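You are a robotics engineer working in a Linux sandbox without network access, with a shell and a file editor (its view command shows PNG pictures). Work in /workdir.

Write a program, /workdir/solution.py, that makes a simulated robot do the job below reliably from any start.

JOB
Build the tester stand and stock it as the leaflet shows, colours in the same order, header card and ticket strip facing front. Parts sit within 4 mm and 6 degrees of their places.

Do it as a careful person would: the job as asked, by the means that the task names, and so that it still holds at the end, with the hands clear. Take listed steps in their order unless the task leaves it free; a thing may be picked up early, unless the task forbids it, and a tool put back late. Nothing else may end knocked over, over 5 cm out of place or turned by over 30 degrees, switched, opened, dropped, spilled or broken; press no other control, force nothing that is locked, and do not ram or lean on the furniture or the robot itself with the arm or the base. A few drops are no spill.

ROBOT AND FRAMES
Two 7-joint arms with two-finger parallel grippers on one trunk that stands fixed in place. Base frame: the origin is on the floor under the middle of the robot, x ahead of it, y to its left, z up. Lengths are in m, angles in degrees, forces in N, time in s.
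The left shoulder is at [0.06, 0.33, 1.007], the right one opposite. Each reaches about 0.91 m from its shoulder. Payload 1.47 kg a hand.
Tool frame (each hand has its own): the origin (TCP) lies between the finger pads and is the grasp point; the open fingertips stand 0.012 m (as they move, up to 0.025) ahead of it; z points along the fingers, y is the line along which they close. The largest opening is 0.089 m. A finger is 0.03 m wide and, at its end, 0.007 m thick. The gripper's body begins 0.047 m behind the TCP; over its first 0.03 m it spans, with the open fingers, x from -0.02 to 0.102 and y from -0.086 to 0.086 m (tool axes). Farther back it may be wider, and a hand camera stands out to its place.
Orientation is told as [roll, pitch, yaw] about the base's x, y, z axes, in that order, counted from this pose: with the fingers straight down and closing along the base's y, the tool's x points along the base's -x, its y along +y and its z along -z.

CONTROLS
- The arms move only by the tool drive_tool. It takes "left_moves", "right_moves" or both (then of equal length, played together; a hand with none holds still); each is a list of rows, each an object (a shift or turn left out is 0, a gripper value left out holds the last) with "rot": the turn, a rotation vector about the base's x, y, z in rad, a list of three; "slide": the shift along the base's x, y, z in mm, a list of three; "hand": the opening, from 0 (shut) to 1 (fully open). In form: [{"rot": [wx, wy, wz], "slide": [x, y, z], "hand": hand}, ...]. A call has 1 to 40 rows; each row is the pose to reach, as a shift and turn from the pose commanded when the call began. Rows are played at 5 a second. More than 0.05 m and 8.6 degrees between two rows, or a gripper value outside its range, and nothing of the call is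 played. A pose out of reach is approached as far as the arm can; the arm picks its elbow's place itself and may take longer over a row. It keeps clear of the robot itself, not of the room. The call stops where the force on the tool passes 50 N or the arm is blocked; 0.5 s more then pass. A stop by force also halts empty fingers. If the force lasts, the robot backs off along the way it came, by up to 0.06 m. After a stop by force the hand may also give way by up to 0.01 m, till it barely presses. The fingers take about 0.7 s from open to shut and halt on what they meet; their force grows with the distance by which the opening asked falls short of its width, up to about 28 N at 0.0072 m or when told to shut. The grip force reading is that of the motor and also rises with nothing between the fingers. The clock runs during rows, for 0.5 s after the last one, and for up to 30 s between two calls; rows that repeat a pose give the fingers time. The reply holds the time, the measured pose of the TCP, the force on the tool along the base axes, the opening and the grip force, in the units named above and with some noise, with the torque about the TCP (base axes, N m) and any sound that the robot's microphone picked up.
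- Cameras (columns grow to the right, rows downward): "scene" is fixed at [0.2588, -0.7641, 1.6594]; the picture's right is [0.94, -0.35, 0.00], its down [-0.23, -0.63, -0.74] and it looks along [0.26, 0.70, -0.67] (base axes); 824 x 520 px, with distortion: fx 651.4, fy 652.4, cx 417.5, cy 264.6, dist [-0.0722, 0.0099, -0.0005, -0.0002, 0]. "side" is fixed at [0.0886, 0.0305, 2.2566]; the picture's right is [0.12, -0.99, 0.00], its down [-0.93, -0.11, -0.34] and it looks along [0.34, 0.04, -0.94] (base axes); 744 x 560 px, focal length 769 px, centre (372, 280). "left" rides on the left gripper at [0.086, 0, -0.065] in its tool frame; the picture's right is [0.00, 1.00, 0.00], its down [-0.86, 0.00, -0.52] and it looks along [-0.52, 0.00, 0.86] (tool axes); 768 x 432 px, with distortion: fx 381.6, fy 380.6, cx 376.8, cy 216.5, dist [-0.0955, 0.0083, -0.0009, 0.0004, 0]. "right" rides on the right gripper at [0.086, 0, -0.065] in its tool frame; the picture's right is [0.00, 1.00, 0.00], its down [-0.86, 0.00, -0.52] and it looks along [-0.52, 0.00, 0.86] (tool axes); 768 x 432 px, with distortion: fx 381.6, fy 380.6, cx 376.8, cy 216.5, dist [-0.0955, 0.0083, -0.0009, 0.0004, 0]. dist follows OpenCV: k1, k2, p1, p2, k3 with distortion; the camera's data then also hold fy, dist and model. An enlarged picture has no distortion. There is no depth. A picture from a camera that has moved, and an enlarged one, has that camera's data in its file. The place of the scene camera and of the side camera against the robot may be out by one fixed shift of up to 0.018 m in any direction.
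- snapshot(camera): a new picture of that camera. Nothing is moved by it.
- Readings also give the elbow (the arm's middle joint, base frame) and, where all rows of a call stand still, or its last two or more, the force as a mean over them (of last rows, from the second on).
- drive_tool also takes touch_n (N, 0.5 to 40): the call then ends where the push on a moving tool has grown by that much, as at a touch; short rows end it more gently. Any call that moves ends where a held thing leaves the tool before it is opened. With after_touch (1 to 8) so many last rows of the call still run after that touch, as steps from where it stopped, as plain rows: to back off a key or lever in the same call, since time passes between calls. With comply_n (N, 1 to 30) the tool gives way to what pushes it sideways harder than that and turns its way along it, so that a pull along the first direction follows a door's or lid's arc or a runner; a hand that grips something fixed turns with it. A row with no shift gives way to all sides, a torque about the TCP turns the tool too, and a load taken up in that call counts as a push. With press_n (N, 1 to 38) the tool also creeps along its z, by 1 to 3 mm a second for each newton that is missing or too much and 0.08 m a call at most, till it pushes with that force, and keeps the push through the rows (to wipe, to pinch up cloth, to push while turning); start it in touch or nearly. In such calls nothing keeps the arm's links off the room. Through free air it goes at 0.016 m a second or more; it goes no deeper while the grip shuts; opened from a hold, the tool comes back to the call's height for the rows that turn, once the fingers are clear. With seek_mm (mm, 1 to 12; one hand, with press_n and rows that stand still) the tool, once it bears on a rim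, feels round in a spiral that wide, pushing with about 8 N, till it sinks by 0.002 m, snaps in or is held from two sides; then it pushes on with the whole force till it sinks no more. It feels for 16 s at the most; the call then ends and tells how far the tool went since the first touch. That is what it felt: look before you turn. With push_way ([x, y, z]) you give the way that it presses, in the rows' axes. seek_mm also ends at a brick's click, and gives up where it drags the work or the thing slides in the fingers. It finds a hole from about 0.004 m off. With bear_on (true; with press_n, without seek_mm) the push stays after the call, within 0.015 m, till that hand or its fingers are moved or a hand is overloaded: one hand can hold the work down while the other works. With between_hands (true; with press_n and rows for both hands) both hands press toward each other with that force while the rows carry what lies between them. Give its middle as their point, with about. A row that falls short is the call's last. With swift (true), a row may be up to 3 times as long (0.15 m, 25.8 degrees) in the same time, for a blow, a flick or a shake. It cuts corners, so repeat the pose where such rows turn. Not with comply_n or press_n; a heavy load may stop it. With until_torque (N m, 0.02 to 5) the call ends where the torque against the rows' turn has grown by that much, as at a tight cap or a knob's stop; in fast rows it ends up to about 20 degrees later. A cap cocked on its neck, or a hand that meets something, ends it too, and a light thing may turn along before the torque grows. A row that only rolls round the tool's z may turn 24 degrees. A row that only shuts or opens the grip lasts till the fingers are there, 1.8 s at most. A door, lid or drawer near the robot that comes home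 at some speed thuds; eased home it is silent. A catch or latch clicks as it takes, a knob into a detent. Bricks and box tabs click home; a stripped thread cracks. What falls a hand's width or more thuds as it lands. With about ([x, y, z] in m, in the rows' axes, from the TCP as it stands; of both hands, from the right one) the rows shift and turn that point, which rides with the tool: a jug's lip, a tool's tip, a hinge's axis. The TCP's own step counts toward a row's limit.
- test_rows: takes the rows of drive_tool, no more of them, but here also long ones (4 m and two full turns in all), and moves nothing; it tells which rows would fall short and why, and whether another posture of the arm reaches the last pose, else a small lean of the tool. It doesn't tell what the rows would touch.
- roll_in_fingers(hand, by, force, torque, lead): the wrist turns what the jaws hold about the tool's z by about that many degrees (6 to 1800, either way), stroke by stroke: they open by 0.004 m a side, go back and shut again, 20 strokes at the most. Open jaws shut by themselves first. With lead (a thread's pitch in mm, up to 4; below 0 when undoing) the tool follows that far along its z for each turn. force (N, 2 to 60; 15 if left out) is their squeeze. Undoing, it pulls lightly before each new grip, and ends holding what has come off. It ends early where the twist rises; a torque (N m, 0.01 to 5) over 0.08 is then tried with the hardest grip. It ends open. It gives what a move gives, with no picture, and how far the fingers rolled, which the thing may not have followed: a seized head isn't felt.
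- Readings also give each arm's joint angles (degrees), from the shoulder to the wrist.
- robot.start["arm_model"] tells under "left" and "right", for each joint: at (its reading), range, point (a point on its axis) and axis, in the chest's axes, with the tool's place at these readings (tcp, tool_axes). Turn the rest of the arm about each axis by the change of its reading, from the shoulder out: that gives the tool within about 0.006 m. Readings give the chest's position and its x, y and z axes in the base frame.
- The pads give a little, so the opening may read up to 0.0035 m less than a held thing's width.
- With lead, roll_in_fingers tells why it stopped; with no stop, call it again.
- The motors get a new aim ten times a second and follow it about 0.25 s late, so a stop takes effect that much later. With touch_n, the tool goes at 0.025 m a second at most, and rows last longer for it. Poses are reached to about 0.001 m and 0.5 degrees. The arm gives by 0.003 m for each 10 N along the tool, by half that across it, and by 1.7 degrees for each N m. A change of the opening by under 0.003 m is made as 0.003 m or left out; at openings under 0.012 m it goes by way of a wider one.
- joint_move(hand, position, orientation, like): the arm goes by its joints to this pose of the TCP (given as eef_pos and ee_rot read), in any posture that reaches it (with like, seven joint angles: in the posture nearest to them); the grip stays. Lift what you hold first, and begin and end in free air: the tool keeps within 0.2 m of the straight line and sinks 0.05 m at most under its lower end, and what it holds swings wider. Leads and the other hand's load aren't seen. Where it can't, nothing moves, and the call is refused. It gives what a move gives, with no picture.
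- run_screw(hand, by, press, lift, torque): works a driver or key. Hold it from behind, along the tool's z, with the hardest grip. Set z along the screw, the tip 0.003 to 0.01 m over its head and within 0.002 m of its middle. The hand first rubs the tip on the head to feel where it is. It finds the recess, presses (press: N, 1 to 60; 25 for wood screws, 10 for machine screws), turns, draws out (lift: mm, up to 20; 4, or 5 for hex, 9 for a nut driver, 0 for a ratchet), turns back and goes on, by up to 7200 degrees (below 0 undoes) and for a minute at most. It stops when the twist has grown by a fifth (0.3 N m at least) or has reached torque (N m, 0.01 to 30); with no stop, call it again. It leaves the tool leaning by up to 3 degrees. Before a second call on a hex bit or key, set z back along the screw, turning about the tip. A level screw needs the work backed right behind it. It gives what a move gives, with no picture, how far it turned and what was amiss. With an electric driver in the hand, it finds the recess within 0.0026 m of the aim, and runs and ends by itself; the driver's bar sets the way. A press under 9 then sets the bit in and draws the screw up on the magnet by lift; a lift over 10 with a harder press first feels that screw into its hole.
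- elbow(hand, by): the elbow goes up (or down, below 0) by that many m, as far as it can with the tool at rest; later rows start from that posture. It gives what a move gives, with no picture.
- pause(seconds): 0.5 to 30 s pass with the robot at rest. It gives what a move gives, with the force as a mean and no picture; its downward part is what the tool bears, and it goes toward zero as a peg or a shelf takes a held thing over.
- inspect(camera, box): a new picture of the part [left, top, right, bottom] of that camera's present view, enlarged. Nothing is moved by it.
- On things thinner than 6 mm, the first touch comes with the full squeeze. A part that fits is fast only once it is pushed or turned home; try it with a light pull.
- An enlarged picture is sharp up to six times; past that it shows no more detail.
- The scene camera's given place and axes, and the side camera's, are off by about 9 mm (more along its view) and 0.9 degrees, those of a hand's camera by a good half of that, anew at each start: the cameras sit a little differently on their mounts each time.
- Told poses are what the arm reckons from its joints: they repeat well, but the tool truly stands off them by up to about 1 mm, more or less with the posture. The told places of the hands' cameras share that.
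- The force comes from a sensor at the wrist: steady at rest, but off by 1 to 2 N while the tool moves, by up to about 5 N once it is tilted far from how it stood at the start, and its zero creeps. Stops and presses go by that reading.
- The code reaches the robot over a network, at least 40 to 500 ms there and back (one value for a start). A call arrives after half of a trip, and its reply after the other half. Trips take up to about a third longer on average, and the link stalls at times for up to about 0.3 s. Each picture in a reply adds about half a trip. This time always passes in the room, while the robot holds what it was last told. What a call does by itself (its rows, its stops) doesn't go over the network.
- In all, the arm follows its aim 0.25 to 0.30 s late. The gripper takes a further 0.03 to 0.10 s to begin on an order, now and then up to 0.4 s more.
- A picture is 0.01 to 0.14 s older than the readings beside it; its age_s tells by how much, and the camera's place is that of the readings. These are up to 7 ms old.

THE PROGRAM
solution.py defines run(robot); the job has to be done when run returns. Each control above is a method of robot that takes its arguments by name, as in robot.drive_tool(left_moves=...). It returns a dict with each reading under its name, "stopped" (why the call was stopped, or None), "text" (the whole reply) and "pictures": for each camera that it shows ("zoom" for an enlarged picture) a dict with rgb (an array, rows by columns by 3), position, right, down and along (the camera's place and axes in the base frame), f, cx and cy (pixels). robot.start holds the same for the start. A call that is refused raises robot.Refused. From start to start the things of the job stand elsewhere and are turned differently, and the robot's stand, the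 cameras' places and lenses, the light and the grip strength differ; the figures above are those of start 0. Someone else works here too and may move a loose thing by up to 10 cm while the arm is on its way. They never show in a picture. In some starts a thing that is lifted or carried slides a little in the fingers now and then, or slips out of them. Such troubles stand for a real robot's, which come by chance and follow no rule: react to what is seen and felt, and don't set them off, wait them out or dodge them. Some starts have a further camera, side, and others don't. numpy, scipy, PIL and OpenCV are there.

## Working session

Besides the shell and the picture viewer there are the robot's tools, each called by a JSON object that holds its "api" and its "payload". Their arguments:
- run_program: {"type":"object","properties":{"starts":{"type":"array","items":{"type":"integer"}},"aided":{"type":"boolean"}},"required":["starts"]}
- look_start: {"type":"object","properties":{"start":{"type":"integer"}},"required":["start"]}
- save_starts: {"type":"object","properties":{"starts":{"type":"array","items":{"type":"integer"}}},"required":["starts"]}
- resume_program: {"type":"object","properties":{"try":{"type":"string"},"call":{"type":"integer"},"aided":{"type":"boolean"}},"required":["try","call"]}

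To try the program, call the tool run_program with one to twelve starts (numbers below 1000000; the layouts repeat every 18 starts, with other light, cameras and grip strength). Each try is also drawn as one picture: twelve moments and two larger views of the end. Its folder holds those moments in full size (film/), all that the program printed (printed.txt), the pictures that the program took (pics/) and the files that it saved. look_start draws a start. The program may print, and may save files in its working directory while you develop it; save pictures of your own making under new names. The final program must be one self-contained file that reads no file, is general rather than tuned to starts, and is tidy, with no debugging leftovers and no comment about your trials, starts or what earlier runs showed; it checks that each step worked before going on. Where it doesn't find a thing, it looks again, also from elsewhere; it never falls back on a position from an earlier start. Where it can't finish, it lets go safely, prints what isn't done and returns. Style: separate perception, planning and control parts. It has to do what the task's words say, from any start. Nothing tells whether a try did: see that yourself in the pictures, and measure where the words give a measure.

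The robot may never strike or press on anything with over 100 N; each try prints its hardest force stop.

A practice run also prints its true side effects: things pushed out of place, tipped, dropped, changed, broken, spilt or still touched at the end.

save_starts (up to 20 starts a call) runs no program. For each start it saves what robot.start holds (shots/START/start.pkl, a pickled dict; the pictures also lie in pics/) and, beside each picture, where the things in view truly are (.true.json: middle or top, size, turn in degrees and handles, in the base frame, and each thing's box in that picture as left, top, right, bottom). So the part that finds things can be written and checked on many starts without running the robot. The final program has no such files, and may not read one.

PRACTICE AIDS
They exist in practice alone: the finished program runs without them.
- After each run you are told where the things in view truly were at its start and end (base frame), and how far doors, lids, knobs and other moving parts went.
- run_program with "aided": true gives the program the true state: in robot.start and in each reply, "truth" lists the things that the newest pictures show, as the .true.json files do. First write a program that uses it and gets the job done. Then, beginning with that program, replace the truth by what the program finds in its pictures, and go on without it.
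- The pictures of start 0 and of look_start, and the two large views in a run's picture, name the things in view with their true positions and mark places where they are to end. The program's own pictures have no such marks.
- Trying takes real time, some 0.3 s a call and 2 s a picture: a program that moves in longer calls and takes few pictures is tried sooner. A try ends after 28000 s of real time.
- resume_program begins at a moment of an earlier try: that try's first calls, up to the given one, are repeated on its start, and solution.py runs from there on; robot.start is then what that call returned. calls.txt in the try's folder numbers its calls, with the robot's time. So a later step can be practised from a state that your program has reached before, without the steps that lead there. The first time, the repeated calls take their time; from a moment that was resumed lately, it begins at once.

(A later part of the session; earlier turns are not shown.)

```bash
cd /workdir; ls; wc -l src/*; cat t47.py
```

```text
__pycache__
build.sh
chk.py
cols.pkl
dev.py
devhook.py
e1.py
e2.py
e3.py
e4.py
e5.py
e6.py
ed.py
exp.py
fl.sh
lib.py
meas.py
mk.sh
montage.py
mount13L.pkl
mount13R.pkl
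o1.txt
o2.txt
pics
rect.py
runs
shots
slides.py
solution.py
src
src_v1
src_v2
src_v3
src_v4
start0
sumry.sh
t1.py
t10.py
t11.py
t12.py
t13.py
t14.py
t15.py
t16.py
t17.py
t18.py
t19.py
t2.py
t20.py
t21.py
t22.py
t23.py
t24.py
t25.py
t26.py
t27.py
t28.py
t29.py
t3.py
t30.py
t31.py
t32.py
t33.py
t34.py
t35.py
t36.py
t37.py
t38.py
t39.py
t4.py
t40.py
t41.py
t42.py
t43.py
t44.py
t45.py
t46.py
t47.pkl
t47.py
t5.py
t6.py
t7.py
t8.py
t9.py
tail.sh
track.py
tries.py
view
    16 src/00_head.py
    89 src/10_geometry.py
   217 src/20_shapes.py
   241 src/25_parts.py
   251 src/30_vision.py
   163 src/35_search.py
    27 src/37_leaflet.py
   120 src/38_scene.py
   183 src/39_measure.py
    89 src/40_planning.py
   269 src/45_routes.py
   167 src/50_control.py
    59 src/55_moving.py
   217 src/58_looking.py
   333 src/60_job.py
  2441 total
from lib import *
import re
def lean_seen(scene, part, view, dbg=False):
    place, step = scene.place_of(part) @ shift(z=12), 0.1
    eye = carry(inverse(place), view.eye)
    ys, xs = np.meshgrid(np.arange(-9, 17, step), np.arange(-44, 45, 2.0))
    points = carry(place, np.stack([xs, ys, 0 * xs], -1))
    pixels = view.project(points)
    seen = (view.within(pixels) & unhidden(view.eye, points.reshape(-1, 3), view.blockers).reshape(xs.shape)).all(1)
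    if seen.sum() < 5: return None
    gold = np.median(np.log(sample(view.rgb, pixels[seen]) + 8) @ CUES["gold"], 0)
    level=(gold.max() + np.percentile(gold, 10)) / 2
    band = np.nonzero(gold > level)[0]
    far = -2.7 + step * (band[-1] - band[0])
    lean = far + (eye[1] - far) * 20 / eye[2] - 2
    return lean, gold.max(), np.percentile(gold,10), ys[0,band[0]], seen.sum(), np.degrees(np.arctan2(-eye[1],eye[2])), len(band)/(band[-1]-band[0]+1),gold
if __name__=='__main__':
  out=[]
  for d in sorted(glob.glob('runs/02[1-9]_start*')+glob.glob('runs/03*_start*')):
    run,st=int(d[5:8]),int(d.split('start')[1]); final=False; M=None
    for l in open(d+'/log.txt'):
        if 'FAULTS?' in l: final=True
        if 'faults' in l: final=False
        m=re.search(r'\[(\d+)\]   settled ticket strip .* t(\d+)$',l)
        if m and not final:
            M=M or meta(run,st); n=int(m[1])
            try: v=view_at(run,st,n-1,M)
            except Exception as e: print('skip',d,e); continue
            later=[r for r in M if r['n']>n]
            if not later: continue
            sc=scene_at(later[0]); r=lean_seen(sc,sc.named('ticket strip'),v)
            out.append((int(m[2]),r,run,st,n))
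  pickle.dump(out,open('t47.pkl','wb'))
  for t in sorted({o[0] for o in out}):
    print('true',t,' '.join('%.1f'%x for x in sorted(o[1][0] for o in out if o[0]==t and o[1])), 'none:',sum(o[0]==t and not o[1] for o in out))
  A=np.array([o[1][:7] for o in out if o[1]]); print(np.percentile(A,[0,5,50,95,100],axis=0))
```

```bash
cd /workdir; cat src/60_job*
```

```text
# ======================================================================================
# The job
# ======================================================================================

ATTEMPTS = 6
TRAY_REACH = 690.0


class Job:
    def __init__(self, robot):
        self.rig, self.scene = Rig(robot), Scene()
        self.mover = Mover(self.rig, self.scene)
        self.lookout = Lookout(self.rig, self.scene, self.mover)
        self.tray_home = None

    # ---- the plinth and the tray ----

    def plan_drag(self, site, arms):
        plan = choose_drag(self.scene, site, arms)
        if plan is None:
            raise Trouble("there is no way to slide the plinth")
        return plan

    def reach_plinth(self, site):
        """Bring a hand to just over the plinth; returns the plan for sliding it to the site."""
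        plinth = self.scene.plinth
        arm, hold, width, _ = self.plan_drag(site, self.rig.arms)
        self.mover.park(self.rig.other(arm))
        self.mover.travel(arm, within_reach(arm.shoulder, shift(z=70) @ plinth.pose @ hold), width + 14)
        self.expect(arm, plinth)
        arm, hold, width, poses = self.plan_drag(site, [arm])
        self.mover.travel(arm, shift(z=25) @ plinth.pose @ hold, width + 14)
        return arm, hold, width, poses

    def feel_level(self):
        """Touch the floor of the plinth's recess. That gives the table's height, on which the cameras' calibration rests."""
        plinth = self.scene.plinth
        arm, hold, _, _ = self.reach_plinth(choose_site(self.scene))
        aimed_at, above = plinth.pose, arm.aim
        touched = arm.feel_to(shift(z=-20) @ plinth.pose @ hold, force=3, step=1.0)
        level = arm.pose[2, 3] - fingertip_reach(arm.opening) - 12
        arm.move(above, within_reach(arm.shoulder, shift(z=45) @ above))
        self.expect(arm, plinth)
        if not touched or distance(aimed_at, plinth.pose) > 5:
            raise Trouble("the plinth was not felt")
        self.lookout.calibrate_at(level)

    def bring_plinth(self):
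        """Slide the plinth to where both hands can work on it, its front toward the robot."""
        scene, plinth = self.scene, self.scene.plinth
        site, level = choose_site(scene), scene.table
        if distance(plinth.pose, site) < 15 and angle_between(plinth.pose, site) < 4:
            return
        arm, hold, width, poses = self.reach_plinth(site)
        if arm.feel_to(plinth.pose @ hold, step=3) and distance(arm.pose, plinth.pose @ hold) > 3:
            raise Trouble("the hand met something at the plinth")
        self.expect(arm, plinth, hard_to_see=True)
        arm.take(plinth, hold, width)
        try:
            stopped = arm.play([pose @ inverse(arm.in_hand) for pose in poses + poses[-1:]])
        finally:
            plinth.pose = flat(*plinth.pose[:2, 3], level, yaw_of(plinth.pose))
            arm.let_go(14)
        arm.move(shift(z=60) @ arm.aim)
        if stopped or refit_stand(scene, [arm.look()], (8, 4, 2, 1))["plinth"] < 0.6:
            raise Trouble("the plinth did not come along")

    def draw_tray(self):
        """Bring the parts tray nearer if its last row is out of reach."""
        self.tray_home = self.scene.fixtures["parts tray"].pose if self.tray_home is None else self.tray_home
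        excess = np.linalg.norm((carry(self.tray_home, (0, 163, 0)) - self.rig.left.shoulder)[:2]) - TRAY_REACH
        if excess > 0:
            self.slide_tray(shift(-max(excess, 20)) @ self.tray_home)

    def return_tray(self):
        self.slide_tray(self.tray_home)

    def slide_tray(self, goal):
        """Pinch the parts tray's front rim and slide the tray."""
        scene, arm = self.scene, self.rig.left
        tray = scene.fixtures["parts tray"]
        if distance(tray.pose, goal) < 5:
            return
        cargo = {part: inverse(tray.pose) @ part.pose for part in scene.loose()
                 if np.abs(carry(inverse(tray.pose), part.middle())[:2] - (0, 43)).max() < 137}
        hold = tool_pose((0, PARTS_TRAY_FRONT, 7 + fingertip_reach(3)), 0)
        self.mover.make_room(arm, tray.pose[:3, 3])
        self.mover.travel(arm, shift(z=40) @ tray.pose @ hold, 24)
        if arm.feel_to(tray.pose @ hold):
            raise Trouble("the tray's rim was missed")
        arm.grip(13)
        arm.take(tray, hold, 3)
        try:
            start, way = arm.aim, goal[:3, 3] - tray.pose[:3, 3]
            shares = (1 - np.cos(np.linspace(0, np.pi, 8 + int(np.linalg.norm(way) / 4)))) / 2
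            arm.play([shift(*share * way) @ start for share in shares])
        finally:
            arm.let_go(20)
            tray.pose = flat(*tray.pose[:2, 3], scene.table, yaw_of(tray.pose))
            for part, in_tray in cargo.items():
                part.pose = tray.pose @ in_tray
        arm.move(shift(z=40) @ arm.aim)
        if distance(tray.pose, goal) > 8:
            raise Trouble("the tray did not come along")

    # ---- the parts ----

    def expect(self, arm, body, hard_to_see=False):
        if not confirm(self.scene, body, [arm.look()], GLIMPSED if hard_to_see or not stands_up(body) else STILL_THERE):
            raise Trouble(f"the {body.name} is not where it was")

    def post_watcher(self, arm, part, in_hand):
        """Put the free hand where it sees the part go in."""
        watcher, place = self.rig.other(arm), shift(z=part.entry + 4) @ self.scene.release_of(part)
        post = choose_post(self.scene, watcher, part, place, place @ inverse(in_hand))
        if post is not watcher.aim:
            self.mover.travel(watcher, post, FULL_OPENING)

    def clasp(self, arm, part, grip):
        arm.take(part, grip.hold, grip.width)
        part.pose = arm.pose @ squared_up(arm.in_hand, grip.hold, PAD_MIDDLE)
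        arm.note_hold(part)

    def pick(self, part):
        """Take a part from wherever it stands or lies; returns the arm that holds it."""
        if part.printed:
            self.lookout.read_print(part)
        grasp = choose_grasp(self.scene, part, self.rig.arms)
        if grasp is None:
            raise Trouble(f"no hand can get at the {part.name}")
        arm, part.pose, grip = grasp.arm, grasp.pose, grasp.grip
        above = part.top() + 35 - carry(part.pose @ grasp.approach, fingertip_reach(grip.width) * Z)[2]
        self.mover.make_room(arm, part.middle())
        self.mover.travel(arm, within_reach(arm.shoulder, raised(part.pose @ grasp.approach, above)), grasp.opening)
        if arm.sign * (part.middle() - self.scene.plinth.middle())[1] > 100 and lean_of(grip.hold) < MOST_LEAN:
            self.post_watcher(arm, part, inverse(grip.hold))
        self.expect(arm, part)
        tool = part.pose @ grasp.approach
        self.mover.travel(arm, within_reach(arm.shoulder, raised(tool, above - 18)))
        met = arm.feel_to(raised(tool, min(above - 18, STRAIGHT_IN)), raised(tool, 12))
        if met or (arm.feel_to(tool, step=3) and distance(arm.pose, tool) > grip.slack + 1):
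            raise Trouble(f"the hand met something at the {part.name}")
        self.expect(arm, part)
        self.clasp(arm, part, grip)
        part.stood = part.pose if stands_up(part) else part.stood
        arm.move(raised(arm.aim, LIFT), step=6)
        return arm

    def hand_over(self, giver):
        """Pass a part to the other hand, which takes it at right angles to the first; returns that arm."""
        part, taker = giver.held, self.rig.other(giver)
        meeting = choose_meeting(self.scene, giver, taker)
        if meeting is None:
            raise Trouble(f"the {part.name} cannot be passed to the other hand")
        giver.in_hand, pose, grip = meeting
        opening = min(grip.width + 20, FULL_OPENING)
        self.mover.park(taker, pose[1, 3])
        self.mover.travel(giver, pose @ inverse(giver.in_hand))
        self.mover.travel(taker, part.pose @ grip.hold @ STAND_OFF, opening)
        self.lookout.gauge_in_air(giver, part)
        taker.move(part.pose @ grip.hold @ STAND_OFF)
        try:
            if taker.feel_to(part.pose @ grip.hold):
                raise Trouble(f"the hand met something at the {part.name}")
            self.clasp(taker, part, grip)
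            giver.let_go(14)
        finally:
            free = giver if taker.held else taker
            free.grip(max(opening, free.opening))
            free.move(free.aim @ STAND_OFF, step=10)
        return taker

    def regrip(self, arm):
        """Pass a part that had fallen from hand to hand till one holds it by its top; returns that arm."""
        while lean_of(inverse(arm.in_hand)) > MOST_LEAN:
            arm = self.hand_over(arm)
        return arm

    def tool_for(self, arm, height, nudge=(0, 0)):
        """The tool's pose that holds its part this high over where it is to be let go."""
        return shift(z=height) @ self.scene.release_of(arm.held) @ shift(*nudge) @ inverse(arm.in_hand)

    def line_up(self, arm, part, nudge):
        """Bring the part just over its guides, coming in anew while the joints stop too far off."""
        for attempt in range(5):
            goal = self.tool_for(arm, part.entry + 1.2, nudge)
            arm.move(*[shift(z=2) @ goal @ turn(Z, (-1) ** attempt)] * (attempt > 0), goal, step=3)
            if np.abs(misfit(part, self.scene.release_of(part) @ shift(*nudge))[:, :2]).max() < 0.45 + 0.05 * attempt:
                return

    def insert(self, arm, part):
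        """Carry the part over the stand and lower it into its guides."""
        scene, ready = self.scene, part.entry + 3
        above = max(body.top() for body in scene.stand()) - scene.release_of(part)[2, 3]
        if self.rig.other(arm).sign * (self.rig.other(arm).aim - scene.release_of(part))[1, 3] < 170:
            self.mover.make_room(arm, scene.release_of(part)[:3, 3])
        self.mover.travel(arm, self.tool_for(arm, above + 25))
        self.post_watcher(arm, part, arm.in_hand)
        self.lookout.gauge(arm, part, thorough=True)
        arm.move(self.tool_for(arm, above + 10))
        blocked = arm.feel_to(self.tool_for(arm, ready))
        for attempt in range(6):
            if blocked:
                arm.move(shift(z=max(3, ready - misfit(part, scene.release_of(part))[:, 2].min())) @ arm.aim, step=4)
            self.lookout.gauge(arm, part, thorough=blocked and attempt % 2 == 0)
            if blocked and arm.feel_to(self.tool_for(arm, ready)):
                continue
            nudge = nudge_after(part.misses)
            self.line_up(arm, part, nudge)
            arm.feel_to(self.tool_for(arm, 0.2, nudge), step=1.5)
            blocked = np.abs(misfit(part, scene.release_of(part))).max() > np.clip(part.entry / 3, 2.5, 4)
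            if not blocked:
                return
            part.misses += 1
        raise Trouble(f"the {part.name} did not go in")

    def right_up(self, part):
        """A plate that leans in its slot is drawn upright by its top edge, under a light push."""
        arm = min(self.rig.arms, key=lambda arm: distance(arm.aim, part.pose))
        start, way = righting_move(self.scene, part, arm)
        self.mover.make_room(arm, part.middle())
        self.mover.travel(arm, raised(start, 25), 0)
        self.post_watcher(arm, part, inverse(start) @ part.pose)
        if arm.feel_to(raised(start, 8)) or not arm.feel_to(raised(start, -5), force=3, step=1.0):
            raise Trouble(f"the top of the {part.name} was not felt")
        arm.play([shift(*share * way) @ arm.aim for share in np.clip(np.linspace(-0.3, 1.2, 16), 0, 1)], press_n=3)
        arm.move(raised(arm.aim, 30), step=6)
        self.lookout.check_seat(arm, part)

    def seat(self, arm, part):
        self.insert(arm, part)
        arm.let_go(release_spare(self.scene, arm))
        part.pose = self.scene.place_of(part)
        arm.move(raised(arm.aim, part.top() + 20 - carry(arm.aim, fingertip_reach(arm.opening) * Z)[2]), step=8)
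        self.lookout.check_seat(arm, part)

    def install(self, part):
        """Get a part into its place, from whatever state it is in."""
        scene, arm = self.scene, self.rig.holder()
        if part.pose is None:
            raise Trouble(f"the {part.name} was not found")
        if arm is not None or not (scene.is_home(part) or scene.leans_in_slot(part)):
            self.seat(self.regrip(arm or self.pick(part)), part)
        for _ in range(3):
            if scene.leans_in_slot(part):
                self.right_up(part)
        if not scene.is_home(part):
            raise Trouble(f"the {part.name} does not sit in its place")
        scene.built.append(part)

    def set_down(self, arm):
        """Stand what the hand holds on a free spot of the table."""
        tool = choose_spot(self.scene, arm)
        if tool is None:
            raise Trouble(f"there is no room to put down the {arm.held.name}")
        self.mover.make_room(arm, tool[:3, 3])
        self.mover.travel(arm, shift(z=35) @ tool)
        arm.feel_to(shift(z=-6) @ tool, force=3, step=2)
        arm.let_go(14)
        self.mover.withdraw(arm)

    # ---- the whole ----

    def persist(self, step, subject=None):
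        """Do a step; after trouble, get clear, look again at what it deals with and try anew."""
        for attempt in range(ATTEMPTS):
            try:
                if attempt:
                    self.recover(subject, attempt)
                return step()
            except (Trouble, ValueError) as trouble:
                print(f"Trouble: {trouble}.")
        raise Trouble(f"{ATTEMPTS} attempts in a row have failed")

    def recover(self, subject, attempt):
        if self.scene.plinth.pose is None:
            return
        for arm in self.rig.arms:
            if arm.held is not None and arm.held not in self.scene.parts:
                arm.let_go(14)
        self.mover.get_clear()
        holder = self.rig.holder()
        if subject is not None and holder is None:
            self.lookout.find_again(subject)
        elif subject is not None:
            self.lookout.find_again(self.scene.plinth)
            if attempt % 2 == 0 and holder.held_width > 8:
                self.set_down(holder)

    def mend(self):
        """Look the finished stand over, look closer at whatever seems amiss, and put that right."""
        scene = self.scene
        for part in self.persist(self.lookout.faults, scene.plinth):
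            scene.built.remove(part)
            self.persist(lambda: self.lookout.find_again(part))
            self.persist(lambda: self.install(part), part)

    def build(self):
        self.persist(self.lookout.survey)
        self.persist(self.feel_level, self.scene.plinth)
        self.persist(self.bring_plinth, self.scene.plinth)
        for part in self.scene.parts:
            self.persist(lambda: self.install(part), part)
            if part.name == "riser":
                self.persist(self.draw_tray)
        self.mend()

    def wind_up(self):
        """Leave nothing in the hands, the tray where it stood and the hands clear."""
        steps = [lambda: self.set_down(self.rig.holder())] * (self.rig.holder() is not None)
        steps += [self.return_tray] * (self.tray_home is not None)
        steps += [self.mover.get_clear] * (self.scene.plinth.pose is not None)
        for step in steps:
            try:
                self.persist(step)
            except Trouble as trouble:
                print(f"Not tidied up: {trouble}.")

    def undone(self):
        if not self.scene.parts:
            return ["the whole stand"]
        return [part.name for part in self.scene.parts if part not in self.scene.built]


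def run(robot):
    job = Job(robot)
    try:
        job.build()
    except Trouble as trouble:
        print(f"Stopping: {trouble}.")
    finally:
        job.wind_up()
    print("Not done: " + ", ".join(job.undone()) + "." if job.undone() else "The stand is built and stocked.")
```

```bash
cd /workdir; cat src/38_scene* src/39_measure* src/58_looking*
```

```text
# ======================================================================================
# Perception: what is known of the table
# ======================================================================================

TABLE_AREA = np.array([(200, -680), (880, 720)])
TABLE_LEVELS = (725, 755)
GLIMPSED, STILL_THERE, FOUND, SEATED, SURE = 0.28, 0.42, 0.6, 0.75, 0.85
PLAIN, PRINTED = 0.01, 0.03
IN_PARTS_TRAY = {"low shelf": (0, 0), "high shelf": (0, 72), "header card": (0, 163)}


class Scene:
    """The plinth, the parts (a part's pose is None while it is lost) and the trays and leaflet round them."""

    def __init__(self):
        self.plinth = Body("plinth", plinth_shape(), None)
        self.parts, self.built, self.fixtures = [], [], {}

    @property
    def table(self):
        return self.plinth.pose[2, 3]

    def named(self, name):
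        return next(part for part in self.parts if part.name == name)

    def stand(self):
        return [self.plinth] + self.built

    def framework(self):
        """The plinth with the riser, sides and shelves, as far as they are built."""
        return self.stand()[:6]

    def things(self, *without):
        return [body for body in [self.plinth] + self.parts if body.pose is not None and body not in without]

    def loose(self):
        return self.things(*self.stand())

    def lost(self):
        return [part for part in self.parts if part.pose is None]

    def obstacles(self, *without):
        return self.things(*without) + [body for body in self.fixtures.values() if body not in without]

    def place_of(self, part):
        """Where the part belongs, given how the parts that guide it really stand."""
        place = self.plinth.pose @ part.seat
        anchors = [(self.named(name), point) for name, point in part.anchors]
        if not anchors or any(guide not in self.built for guide, _ in anchors):
            return place
        drawn = carry(self.plinth.pose, [point for _, point in anchors])
        real = np.array([carry(guide.pose @ inverse(guide.seat), point) for guide, point in anchors])
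        angle = np.cross(unit(drawn[-1] - drawn[0]), unit(real[-1] - real[0]))[2]
        return twisted(place, (real - drawn).mean(0) * (1, 1, 0), angle * Z, drawn.mean(0))

    def release_of(self, part):
        """Where the part is to be let go."""
        return self.place_of(part) if part.poise is None else self.place_of(part) @ part.poise

    def is_home(self, part):
        """Whether the part sits in its place, well within the job's tolerances."""
        off = inverse(self.plinth.pose @ part.seat) @ part.pose
        spin = 0 if part.shape.barrels else abs(wrap(yaw_of(off), 360 / len(part.turns)))
        near = np.linalg.norm(carry(off, part.shape.middle) - part.shape.middle) < 3.3
        return near and max(tilt_of(off), spin) < 4.5 and not self.leans_in_slot(part)

    def top_edge(self, part):
        """The middle of a plate's top edge, in the frame of its place."""
        return carry(inverse(self.place_of(part)) @ part.pose, part.shape.sizes[2] * Z)

    def leans_in_slot(self, part):
        """Whether this is the ticket strip, standing in its slot but tipped against one of its walls."""
        off = inverse(self.place_of(part)) @ part.pose
        in_slot = (np.abs(off[:3, 3]) < (3, 3, 5)).all() and tilt_of(off) < 12 and abs(yaw_of(off)) < 4
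        tipped = abs(self.top_edge(part)[1]) > 0.4 * FULL_LEAN or tilt_of(off) >= 4.5
        return part.name == "ticket strip" and in_slot and tipped

    def shift_stand(self, pose):
        """Put the plinth at this pose, with all that is built on it."""
        motion = pose @ inverse(self.plinth.pose)
        for body in self.stand():
            body.pose = motion @ body.pose

    def note_trays(self):
        """Place the trays by the parts that they hold."""
        guesses = []
        for name, offset in IN_PARTS_TRAY.items():
            pose = facing_robot(self.named(name).pose) @ shift(*np.negative(offset))
            guesses.append((pose[0, 3], pose[1, 3], yaw_of(pose)))
        x, y, yaw = np.median(guesses, 0)
        self.fixtures["parts tray"] = Body("parts tray", parts_tray_shape(), flat(x, y, self.table, yaw))
        strip = facing_robot(self.named("ticket strip").pose)
        self.fixtures["stock tray"] = Body("stock tray", stock_tray_shape(), flat(*strip[:2, 3], self.table, yaw_of(strip)))

    def note_leaflet(self, view):
        """The stock's colours from left to right, if this view shows the leaflet's plan."""
        for colours, pixels in rows_of_dots(view, self.things()):
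            dots = view.on_level(pixels, self.table + LEAFLET_DOT_HEIGHT)
            along = (dots[-1] - dots[0]) / 4
            if abs(np.linalg.norm(along) - LEAFLET_DOT_PITCH) < 1.5:
                pose = flat(*dots.mean(0), np.degrees(np.arctan2(along[1], along[0])))
                self.fixtures["leaflet"] = Body("leaflet", leaflet_shape(), pose)
                return colours
        return None


def facing_robot(pose):
    """The pose, or the same turned half round: whichever has its front (-y) toward the robot."""
    return pose if pose[0, 1] > 0 else pose @ turn(Z, 180)


def misfit(part, place):
    """How far the part's corners are from where they would be at this place."""
    return carry(part.pose, part.shape.corners) - carry(place, part.shape.corners)


def stands_up(part):
    return tilt_of(part.pose) < 25


def fit_mounts(scene, views_by_arm, rise, parts, reaches):
    """Fit the mounts of the hands' cameras, the plinth (whose height may be out by rise) and these parts.
    Returns the share of the plinth's edges that match."""
    freedoms = [Freedom(views, 6, 1) for views in views_by_arm]
    freedoms += [Freedom([part], (4, 4, 0.2), (0.3, 0.3, 2)) for part in parts]
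    freedoms += [Freedom([scene.plinth], (10, 10, rise), (0, 0, 4))]
    return fit(sum(views_by_arm, []), [scene.plinth, *parts], freedoms, scene.obstacles(), reaches)["plinth"]


def calibrate(scene, views_by_arm, level_known):
    """Fit the mounts on the plinth alone, from several guesses of its height unless that is known.
    Returns whether the views then agree on it."""
    views, start, results = sum(views_by_arm, []), scene.plinth.pose, []
    for guess in [0] if level_known else range(-18, 19, 9):
        scene.plinth.pose = shift(z=guess) @ start
        for view in views:
            view.pose = view.told
        share = fit_mounts(scene, views_by_arm, 0 if level_known else 10, (), (20, 14, 9, 5, 3, 1.5))
        results.append((share, scene.plinth.pose, [view.pose for view in views]))
    share, scene.plinth.pose, poses = max(results, key=lambda result: result[0])
    for view, pose in zip(views, poses):
        view.pose = pose
    return share > 0.4


def leanings(part):
    """The part's pose and, for a plate that stands on edge, the same leaning either way."""
    if not part.shape.stands_on_edge or not stands_up(part):
        return [part.pose]
    foot = np.eye(3)[part.shape.sizes[:2].argmax()]
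    return [part.pose @ turn(foot, lean) for lean in (0, 4, -4, 8, -8)]


def tippings(body):
    """The pose of a fallen body, and the same tipped either way about the axis that pictures show least."""
    axis = body.pose[:3, 1] if body.shape.barrels else body.pose[:3, body.shape.sizes.argmax()]
    return [twisted(body.pose, 0, np.radians(angle) * axis, body.middle()) for angle in (0, 14, -14, 28, -28)]


def confirm(scene, part, views, least=STILL_THERE):
    """Fit a part, or the plinth, close to where it is thought to be. Returns whether it was seen there."""
    rise, tip = (0, 0) if part is scene.plinth else (0.3 if len(views) == 1 else 1.5, 0.7)
    search = Search(views, scene.obstacles(part))
    pose, merit = search.polish(part, leanings(part), (4, 4, rise), (tip, tip, 3), (6, 3, 1.5), enough=1.1)
    if merit > least:
        part.pose = pose
    return merit > least


def stood_on_rest(scene, part, pose, search):
    """The best fit, with its merit, of a part that stands near this pose at one of the heights that it can."""
    poses = [shift(z=scene.table + height - pose[2, 3]) @ pose for height in part.rests]
    return search.polish(part, poses, (4, 4, 0.2), (0.5, 0.5, 4), (7, 4, 2))


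def fitted_in_place(scene, part, search):
    """The best fit, with its merit, of a part that rests in its guides."""
    return search.polish(part, leanings(part.at(scene.place_of(part))), (1, 1, 0), 1.5, (3, 1.5, 1))


def seek(scene, part, search, area, fallen):
    """Look for a part that stands in the area or, if it may have fallen, lies there in any way.
    Only in its own place can it be sunk into the plinth."""
    def weighed(pose, merit, bonus=0.0):
        sunk = 0.0 if pose is None else -part.at(pose).gap_to([scene.plinth], 0)
        return pose, merit + bonus - 0.05 * max(sunk - 2, 0)

    pose, merit = search.find(part, UPRIGHT, (scene.table, scene.table + max(part.rests) + 2), area)
    if merit > FOUND:
        pose, merit = stood_on_rest(scene, part, pose, search)
    if fallen:
        seated, seated_merit = fitted_in_place(scene, part, search)
        options = [weighed(pose, merit, 0.08), (seated, seated_merit + 0.08)]
        for wobble, highest in ((0, 22), (10, 90), (10, 40), (10, 60)):
            if wobble == 0 or max(merit for _, merit in options) < 1.15:
                pose, merit = search.find(part, UPRIGHT + part.falls, (scene.table, scene.table + highest), area, wobble)
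                if merit > FOUND:
                    tipped = tippings(part.at(levelled(part.shape, pose)))
                    options += [weighed(pose, merit, -0.003 * wobble),
                                weighed(*search.polish(part, tipped, 6, (8, 8, 4), (12, 7, 4, 2, 1.5)))]
        pose, merit = max(options, key=lambda option: option[1])
    if merit > FOUND:
        part.pose = levelled(part.shape, pose)
        search.explain(part)


def levelled(shape, pose):
    """The pose, or one that looks the same: a round part is spun till its y axis lies level,
    and a plain block or shelf counts as the right way up."""
    if shape.barrels and tilt_of(pose) > 3:
        across = unit(np.cross(Z, pose[:3, 2]))
        return frame(np.stack([np.cross(across, pose[:3, 2]), across, pose[:3, 2]], 1), pose[:3, 3])
    if shape.sizes.argmin() == 2 and tilt_of(pose) > 90:
        return pose @ half_turns(shape, True)[2]
    return pose


def seek_lost(scene, views, area=TABLE_AREA, fallen=False):
    """Look for all lost parts, the big ones first."""
    search = Search(views, scene.obstacles())
    for part in sorted(scene.lost(), key=lambda part: -part.shape.radius):
        seek(scene, part, search, area, fallen)


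def seek_stand(scene, views):
    """Find the plinth, with whatever is built on it, where it was or elsewhere. Returns whether it was seen."""
    search, plinth = Search(views, scene.obstacles(*scene.stand())), scene.plinth
    places = [plinth.pose] + search.candidates(plinth.shape, UPRIGHT, (scene.table, scene.table), TABLE_AREA, 0)
    best, best_share = plinth.pose, 0.0
    for pose, angle in itertools.product(places, (0, 180)):
        if best_share < 0.7:
            scene.shift_stand(pose @ turn(Z, angle))
            freedom = Freedom(scene.stand(), (8, 8, 0), (0, 0, 4), anchor=plinth.pose)
            share = np.mean(list(fit(views, scene.framework(), [freedom], scene.obstacles(), (12, 7, 4, 2)).values()))
            if share > best_share:
                best, best_share = plinth.pose, share
    scene.shift_stand(best if best_share > 0.35 else places[0])
    return best_share > 0.35


def squared_up(in_hand, hold, reach):
    """A part's pose in the tool's frame, centred between the fingers and flat against them:
    it can only have slid or swung in their plane. reach is where they press on it."""
    slip = shift(z=-reach) @ in_hand @ hold @ shift(z=reach)
    swing = np.degrees(np.arctan2(slip[0, 2], slip[2, 2]))
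    return shift(slip[0, 3], 0, slip[2, 3] + reach) @ turn(Y, swing) @ shift(z=-reach) @ inverse(hold)


def seek_in_hand(scene, part, views, pads):
    """Find a part that may have slid or swung between the pads (the tool's pose at their middle).
    The farther it would have moved, the better the pictures have to bear that out."""
    slips = np.array(list(itertools.product(np.arange(-18, 19, 3), np.arange(-6, 22, 3), np.arange(-30, 31, 2))), float)
    motions = turned(slips[:, 2:] * Y)
    motions[:, [0, 2], 3] = slips[:, :2]
    search = Search(views, scene.obstacles(part))
    sunk = [pads @ shift(z=by) @ inverse(pads) @ part.pose for by in (0, 5, 10)]

    def settle(pose):
        moved = part.at(pose)
        freedoms = [Freedom([moved], (4, 0.3, 4), (0.25, 3, 0.2), anchor=pads)]
        share = fit(views, [moved], freedoms, search.known, (5, 3, 1.5))[part.name]
        slip = inverse(pads) @ moved.pose @ inverse(part.pose) @ pads
        doubt = 0.006 * (abs(slip[0, 3]) + tilt_of(slip)) + 0.002 * abs(slip[2, 3])
        return share + 0.5 * search.likeness(part.shape, moved.pose[None])[0] - doubt, moved.pose

    poses = sunk + list(search.leaders(part.shape, pads @ motions @ inverse(pads) @ part.pose, 4, 5))
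    part.pose = max(map(settle, poses), key=lambda option: option[0])[1]


def refit_stand(scene, views, reaches, part=None, pads=None):
    """Fit the stand and a part that is carried to it; pads is the tool's pose at their middle.
    Returns the shares of the edges that match, by name."""
    stand = scene.stand()
    freedoms = [Freedom(stand, (5, 5, 0), (0, 0, 2), anchor=scene.plinth.pose)]
    freedoms += [Freedom([views[0]], 0.5, 0.1)] + [Freedom([view], 1.5, 0.3) for view in views[1:]]
    if part is not None:
        freedoms += [Freedom([scene.named(name)], (0.3, 0.3, 0.1), 0.2) for name, _ in part.anchors]
        freedoms += [Freedom([part], (5, 0.3, 5), (0.25, 5, 0.2), anchor=pads)]
    return fit(views, stand + [part] * (part is not None), freedoms, scene.things(), reaches)


def settled(scene, part, views, least):
    """Fit a part that rests in its guides. Returns whether it was seen there."""
    pose, merit = fitted_in_place(scene, part, Search(views, scene.obstacles(part)))
    part.pose = pose if merit > least else scene.place_of(part)
    return merit > least


def ink_on(part, view, others):
    """For the face of a plate that the view shows: whether it is the front, the share of it that
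    is print, and how high on the plate that lies (0 to 1)."""
    length, thickness, height = part.shape.sizes
    front = carry(inverse(part.pose), view.eye)[1] < 0
    xs, zs = np.meshgrid(np.arange(-0.36 * length, 0.36 * length, 0.5), np.arange(3, height - 3, 0.5))
    points = carry(part.pose, np.stack([xs, np.full(xs.shape, thickness / (-2 if front else 2)), zs], -1))
    pixels = view.project(points)
    seen = view.within(pixels) & unhidden(view.eye, points.reshape(-1, 3), others + view.blockers, 3).reshape(xs.shape)
    level = np.log(cv2.GaussianBlur(sample(view.rgb, pixels).mean(2), (0, 0), 1.2) + 8)
    ground = cv2.medianBlur(np.uint8(45 * level), 51) / 45
    ink = seen & (np.abs(level - ground) > 0.25)
    return front, ink.sum() / max(seen.sum(), 1), zs[ink].mean() / height if ink.any() else 0.5


# ======================================================================================
# Looking about
# ======================================================================================

class Lookout:
    """Takes the cameras to where they are needed and keeps the scene up to date."""

    def __init__(self, rig, scene, mover):
        self.rig, self.scene, self.mover = rig, scene, mover
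        self.survey_views, self.surveyed = {}, None

    def free_arm(self, place):
        return min((arm for arm in self.rig.arms if arm.held is None), key=lambda arm: -arm.sign * place[1])

    def survey(self):
        """Find the plinth and all parts, calibrate the cameras on them and read the leaflet."""
        scene, arms = self.scene, self.rig.arms
        scene.plinth.pose, scene.parts = None, []
        views = self.survey_views = {arm: [] for arm in arms}
        for arm in sorted(arms, key=lambda arm: -abs(arm.pose[1, 3])):
            arm.move(overview(380 * arm.sign), opening=FULL_OPENING)
            views[arm].append(arm.look())
        for arm in arms:
            arm.move(overview(130 * arm.sign))
            views[arm].append(arm.look())
            arm.white = white_of(np.concatenate([view.rgb for view in views[arm]]))
            for view in views[arm]:
                view.white = arm.white
            if scene.plinth.pose is None:
                self.find_plinth(arm, views[arm])
            for yaw in (-90 * arm.sign, 90 * arm.sign, 15 * arm.sign):
                arm.move(vantage(arm.shoulder, scene.plinth.middle(), yaw, 20, 330))
                views[arm].append(arm.look())
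            arm.move(overview(380 * arm.sign))
        self.calibrate(level_known=False)
        self.surveyed = scene.plinth.pose
        scene.parts = parts_in_order(self.read_leaflet())
        seek_lost(scene, sum(views.values(), []))
        if scene.lost():
            self.search_table()
        self.place_trays()

    def place_trays(self):
        if any(self.scene.named(name).pose is None for name in [*IN_PARTS_TRAY, "ticket strip"]):
            raise Trouble("the trays' parts were not all found")
        self.scene.note_trays()

    def find_plinth(self, arm, views):
        for pose in (overview(0), overview(130 * arm.sign, 420), overview(-130 * arm.sign), None):
            found, merit = Search(views).find(self.scene.plinth, UPRIGHT, TABLE_LEVELS, TABLE_AREA)
            if merit > FOUND:
                self.scene.plinth.pose = flat(*found[:3, 3], yaw_of(found))
                return
            if pose is not None:
                arm.move(pose)
                views.append(arm.look())
        raise Trouble("the plinth was not found")

    def calibrate(self, level_known):
        if not calibrate(self.scene, list(self.survey_views.values()), level_known):
            raise Trouble("the cameras do not agree on the plinth")
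        self.note_mounts()

    def note_mounts(self):
        for arm, views in self.survey_views.items():
            arm.mount = inverse(views[0].told) @ views[0].pose

    def calibrate_at(self, level):
        """Calibrate again now that the table's height is known. The plinth may have been moved since the survey."""
        scene, views, now = self.scene, sum(self.survey_views.values(), []), self.scene.plinth.pose
        try:
            scene.plinth.pose = flat(*self.surveyed[:2, 3], level, yaw_of(self.surveyed))
            self.calibrate(level_known=True)
            self.place_trays()
            for part in filter(stands_up, scene.loose()):
                part.pose, _ = stood_on_rest(scene, part, part.pose, Search(views, scene.obstacles(part)))
            fit_mounts(scene, list(self.survey_views.values()), 0, scene.loose(), (3, 2, 1.5))
            self.note_mounts()
            self.place_trays()
        finally:
            scene.plinth.pose = flat(*now[:2, 3], level, yaw_of(now))
        self.survey_views = {}

    def read_leaflet(self):
        arm, plinth = self.rig.right, self.scene.plinth.middle()
        for aside, lean in itertools.product((-150, -250, -50, 50), (45, 55)):
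            target = (TABLE_AREA[1, 0] - 30, plinth[1] + aside, self.scene.table + LEAFLET_DOT_HEIGHT)
            arm.move(vantage(arm.shoulder, np.array(target), -20, lean, 350))
            colours = self.scene.note_leaflet(arm.look())
            if colours:
                self.mover.park(arm)
                return colours
        raise Trouble("the leaflet could not be read")

    def look_round(self, place, away=330):
        """Views of a place from three sides."""
        arm, views = self.free_arm(place), []
        self.mover.make_room(arm, place - (0, 100 * arm.sign, 0))
        poses = vantages(self.scene, arm, np.asarray(place, float), 25, away)
        for share in (0.1, 0.5, 0.9) if poses else ():
            self.mover.travel(arm, poses[int(share * len(poses))], FULL_OPENING)
            views.append(arm.look())
        return views

    def search_table(self):
        """Look over the whole table for what is lost, and then closely at what turns up."""
        views, lost = [], self.scene.lost()
        for side, places in ((1, (420, 250, 80)), (-1, (-420, -250, -80))):
            arm = self.free_arm((0, side))
            self.mover.make_room(arm, (0, places[-1] if arm.sign == side else places[0]))
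            for x, y in [(600, y) for y in places] + [(410, y) for y in places[::-1]]:
                if strain(arm.shoulder, overview(y, x)) < np.inf:
                    self.mover.travel(arm, overview(y, x), FULL_OPENING)
                    views.append(arm.look())
        seek_lost(self.scene, views, fallen=True)
        for part in lost:
            if part.pose is not None:
                self.revise(part.middle())

    def revise(self, place):
        """Look round a place, and find anew whatever is not where it was thought to be."""
        scene, views = self.scene, self.look_round(place)
        if not views:
            return
        if np.linalg.norm(scene.plinth.middle() - place) < 200:
            seek_stand(scene, views)
        held = [arm.held for arm in self.rig.arms]
        for part in scene.loose():
            near = part not in held and np.abs(part.middle() - place).max() < 190
            if near and Search(views, scene.obstacles(part)).coverage(part) > 0.8 and not confirm(scene, part, views, SURE):
                part.pose = None
        seek_lost(scene, views, np.clip(place[:2] + [[-230], [230]], *TABLE_AREA), fallen=True)

    def find_again(self, body):
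        """Look for a thing near where it was last, then closely where it turns up, else everywhere."""
        place = None if body.pose is None else body.middle()
        if place is not None:
            if body not in self.scene.stand():
                body.pose = None
            place[2] = self.scene.table + 30
            self.revise(place)
            if body.pose is not None and np.linalg.norm((body.middle() - place)[:2]) > 70:
                self.revise(body.middle())
        if self.scene.lost():
            self.search_table()

    def read_print(self, part):
        """Turn a plate's pose so that the printed face is its front, with the print the right way up.
        One that lies on its print is taken to have fallen the shortest way."""
        scene, middle = self.scene, part.middle()
        arm, others = self.free_arm(middle), scene.obstacles(part)
        self.mover.make_room(arm, middle)
        points = carry(part.pose, part.shape.skin[part.shape.colour][:, 0])

        def merit(pose):
            eye = carry(pose, CAMERA_PLACE)
            return abs(unit(eye - middle) @ part.pose[:3, 1]) * unhidden(eye, points, others).mean()

        for pose in sorted(vantages(scene, arm, middle, 45, 290), key=merit, reverse=True)[:3]:
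            self.mover.travel(arm, pose, FULL_OPENING)
            view = arm.aim_at(part.corners(), 25)
            if not confirm(scene, part, [view]):
                raise Trouble(f"the {part.name} is not where it was")
            front, ink, height = ink_on(part, view, others)
            if not PLAIN < ink < PRINTED:
                _, about_z, _, about_y = half_turns(part.shape, True)
                part.pose = part.pose if front == (ink >= PRINTED) else part.pose @ about_z
                if ink >= PRINTED and height < 0.46:
                    part.pose = part.pose @ about_y
                elif ink <= PLAIN and part.stood is not None and not stands_up(part):
                    part.pose = min(part.pose, part.pose @ about_y, key=lambda pose: angle_between(part.stood, pose))
                return
        raise Trouble(f"the print on the {part.name} could not be made out")

    def views_on(self, arm, part):
        """What the cameras of both hands see of a part and its place."""
        points = np.vstack([part.corners(), carry(self.scene.place_of(part), part.shape.corners)])
        return [arm.look(), self.rig.other(arm).aim_at(points, 45)]

    def gauge(self, arm, part, thorough=False):
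        """Measure the part in the hand against the stand."""
        scene, views, pads = self.scene, self.views_on(arm, part), arm.pose @ shift(z=PAD_MIDDLE)
        part.pose = arm.pose @ squared_up(arm.in_hand, arm.hold, PAD_MIDDLE)
        if thorough:
            seek_in_hand(scene, part, views, pads)
        shares = refit_stand(scene, views, (8, 5, 3, 1.5, 1) if thorough else (3, 1.5, 1), part, pads)
        arm.note_hold(part)
        on_stand = np.mean([shares[body.name] for body in scene.framework()])
        if not thorough and min(shares[part.name], on_stand) < 0.45:
            self.gauge(arm, part, thorough=True)
        elif on_stand < 0.3:
            raise Trouble("the stand is not where it was")

    def gauge_in_air(self, giver, part):
        """Measure a part that one hand holds out to the other."""
        views = [giver.look(), self.rig.other(giver).look()]
        seek_in_hand(self.scene, part, views, giver.pose @ shift(z=PAD_MIDDLE))
        giver.note_hold(part)

    def check_seat(self, arm, part):
        """Measure a part that was let go on the stand."""
        scene, views = self.scene, self.views_on(arm, part)
        refit_stand(scene, views, (4, 2, 1))
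        if not settled(scene, part, views, STILL_THERE if part.shape.barrels else SEATED):
            raise Trouble(f"the {part.name} is not seen in its place")

    def faults(self):
        """Look over the stand; returns the parts in its frame that are not seen in their places."""
        scene = self.scene
        views = self.look_round(carry(scene.plinth.pose, (0, -10, 60)))
        if not views or not seek_stand(scene, views):
            raise Trouble("the stand could not be looked over")
        shown = [part for part in scene.built
                 if part not in scene.framework() and Search(views, scene.obstacles(part)).coverage(part) > 0.3]
        return [part for part in shown if not (settled(scene, part, views, FOUND) and scene.is_home(part))]
```

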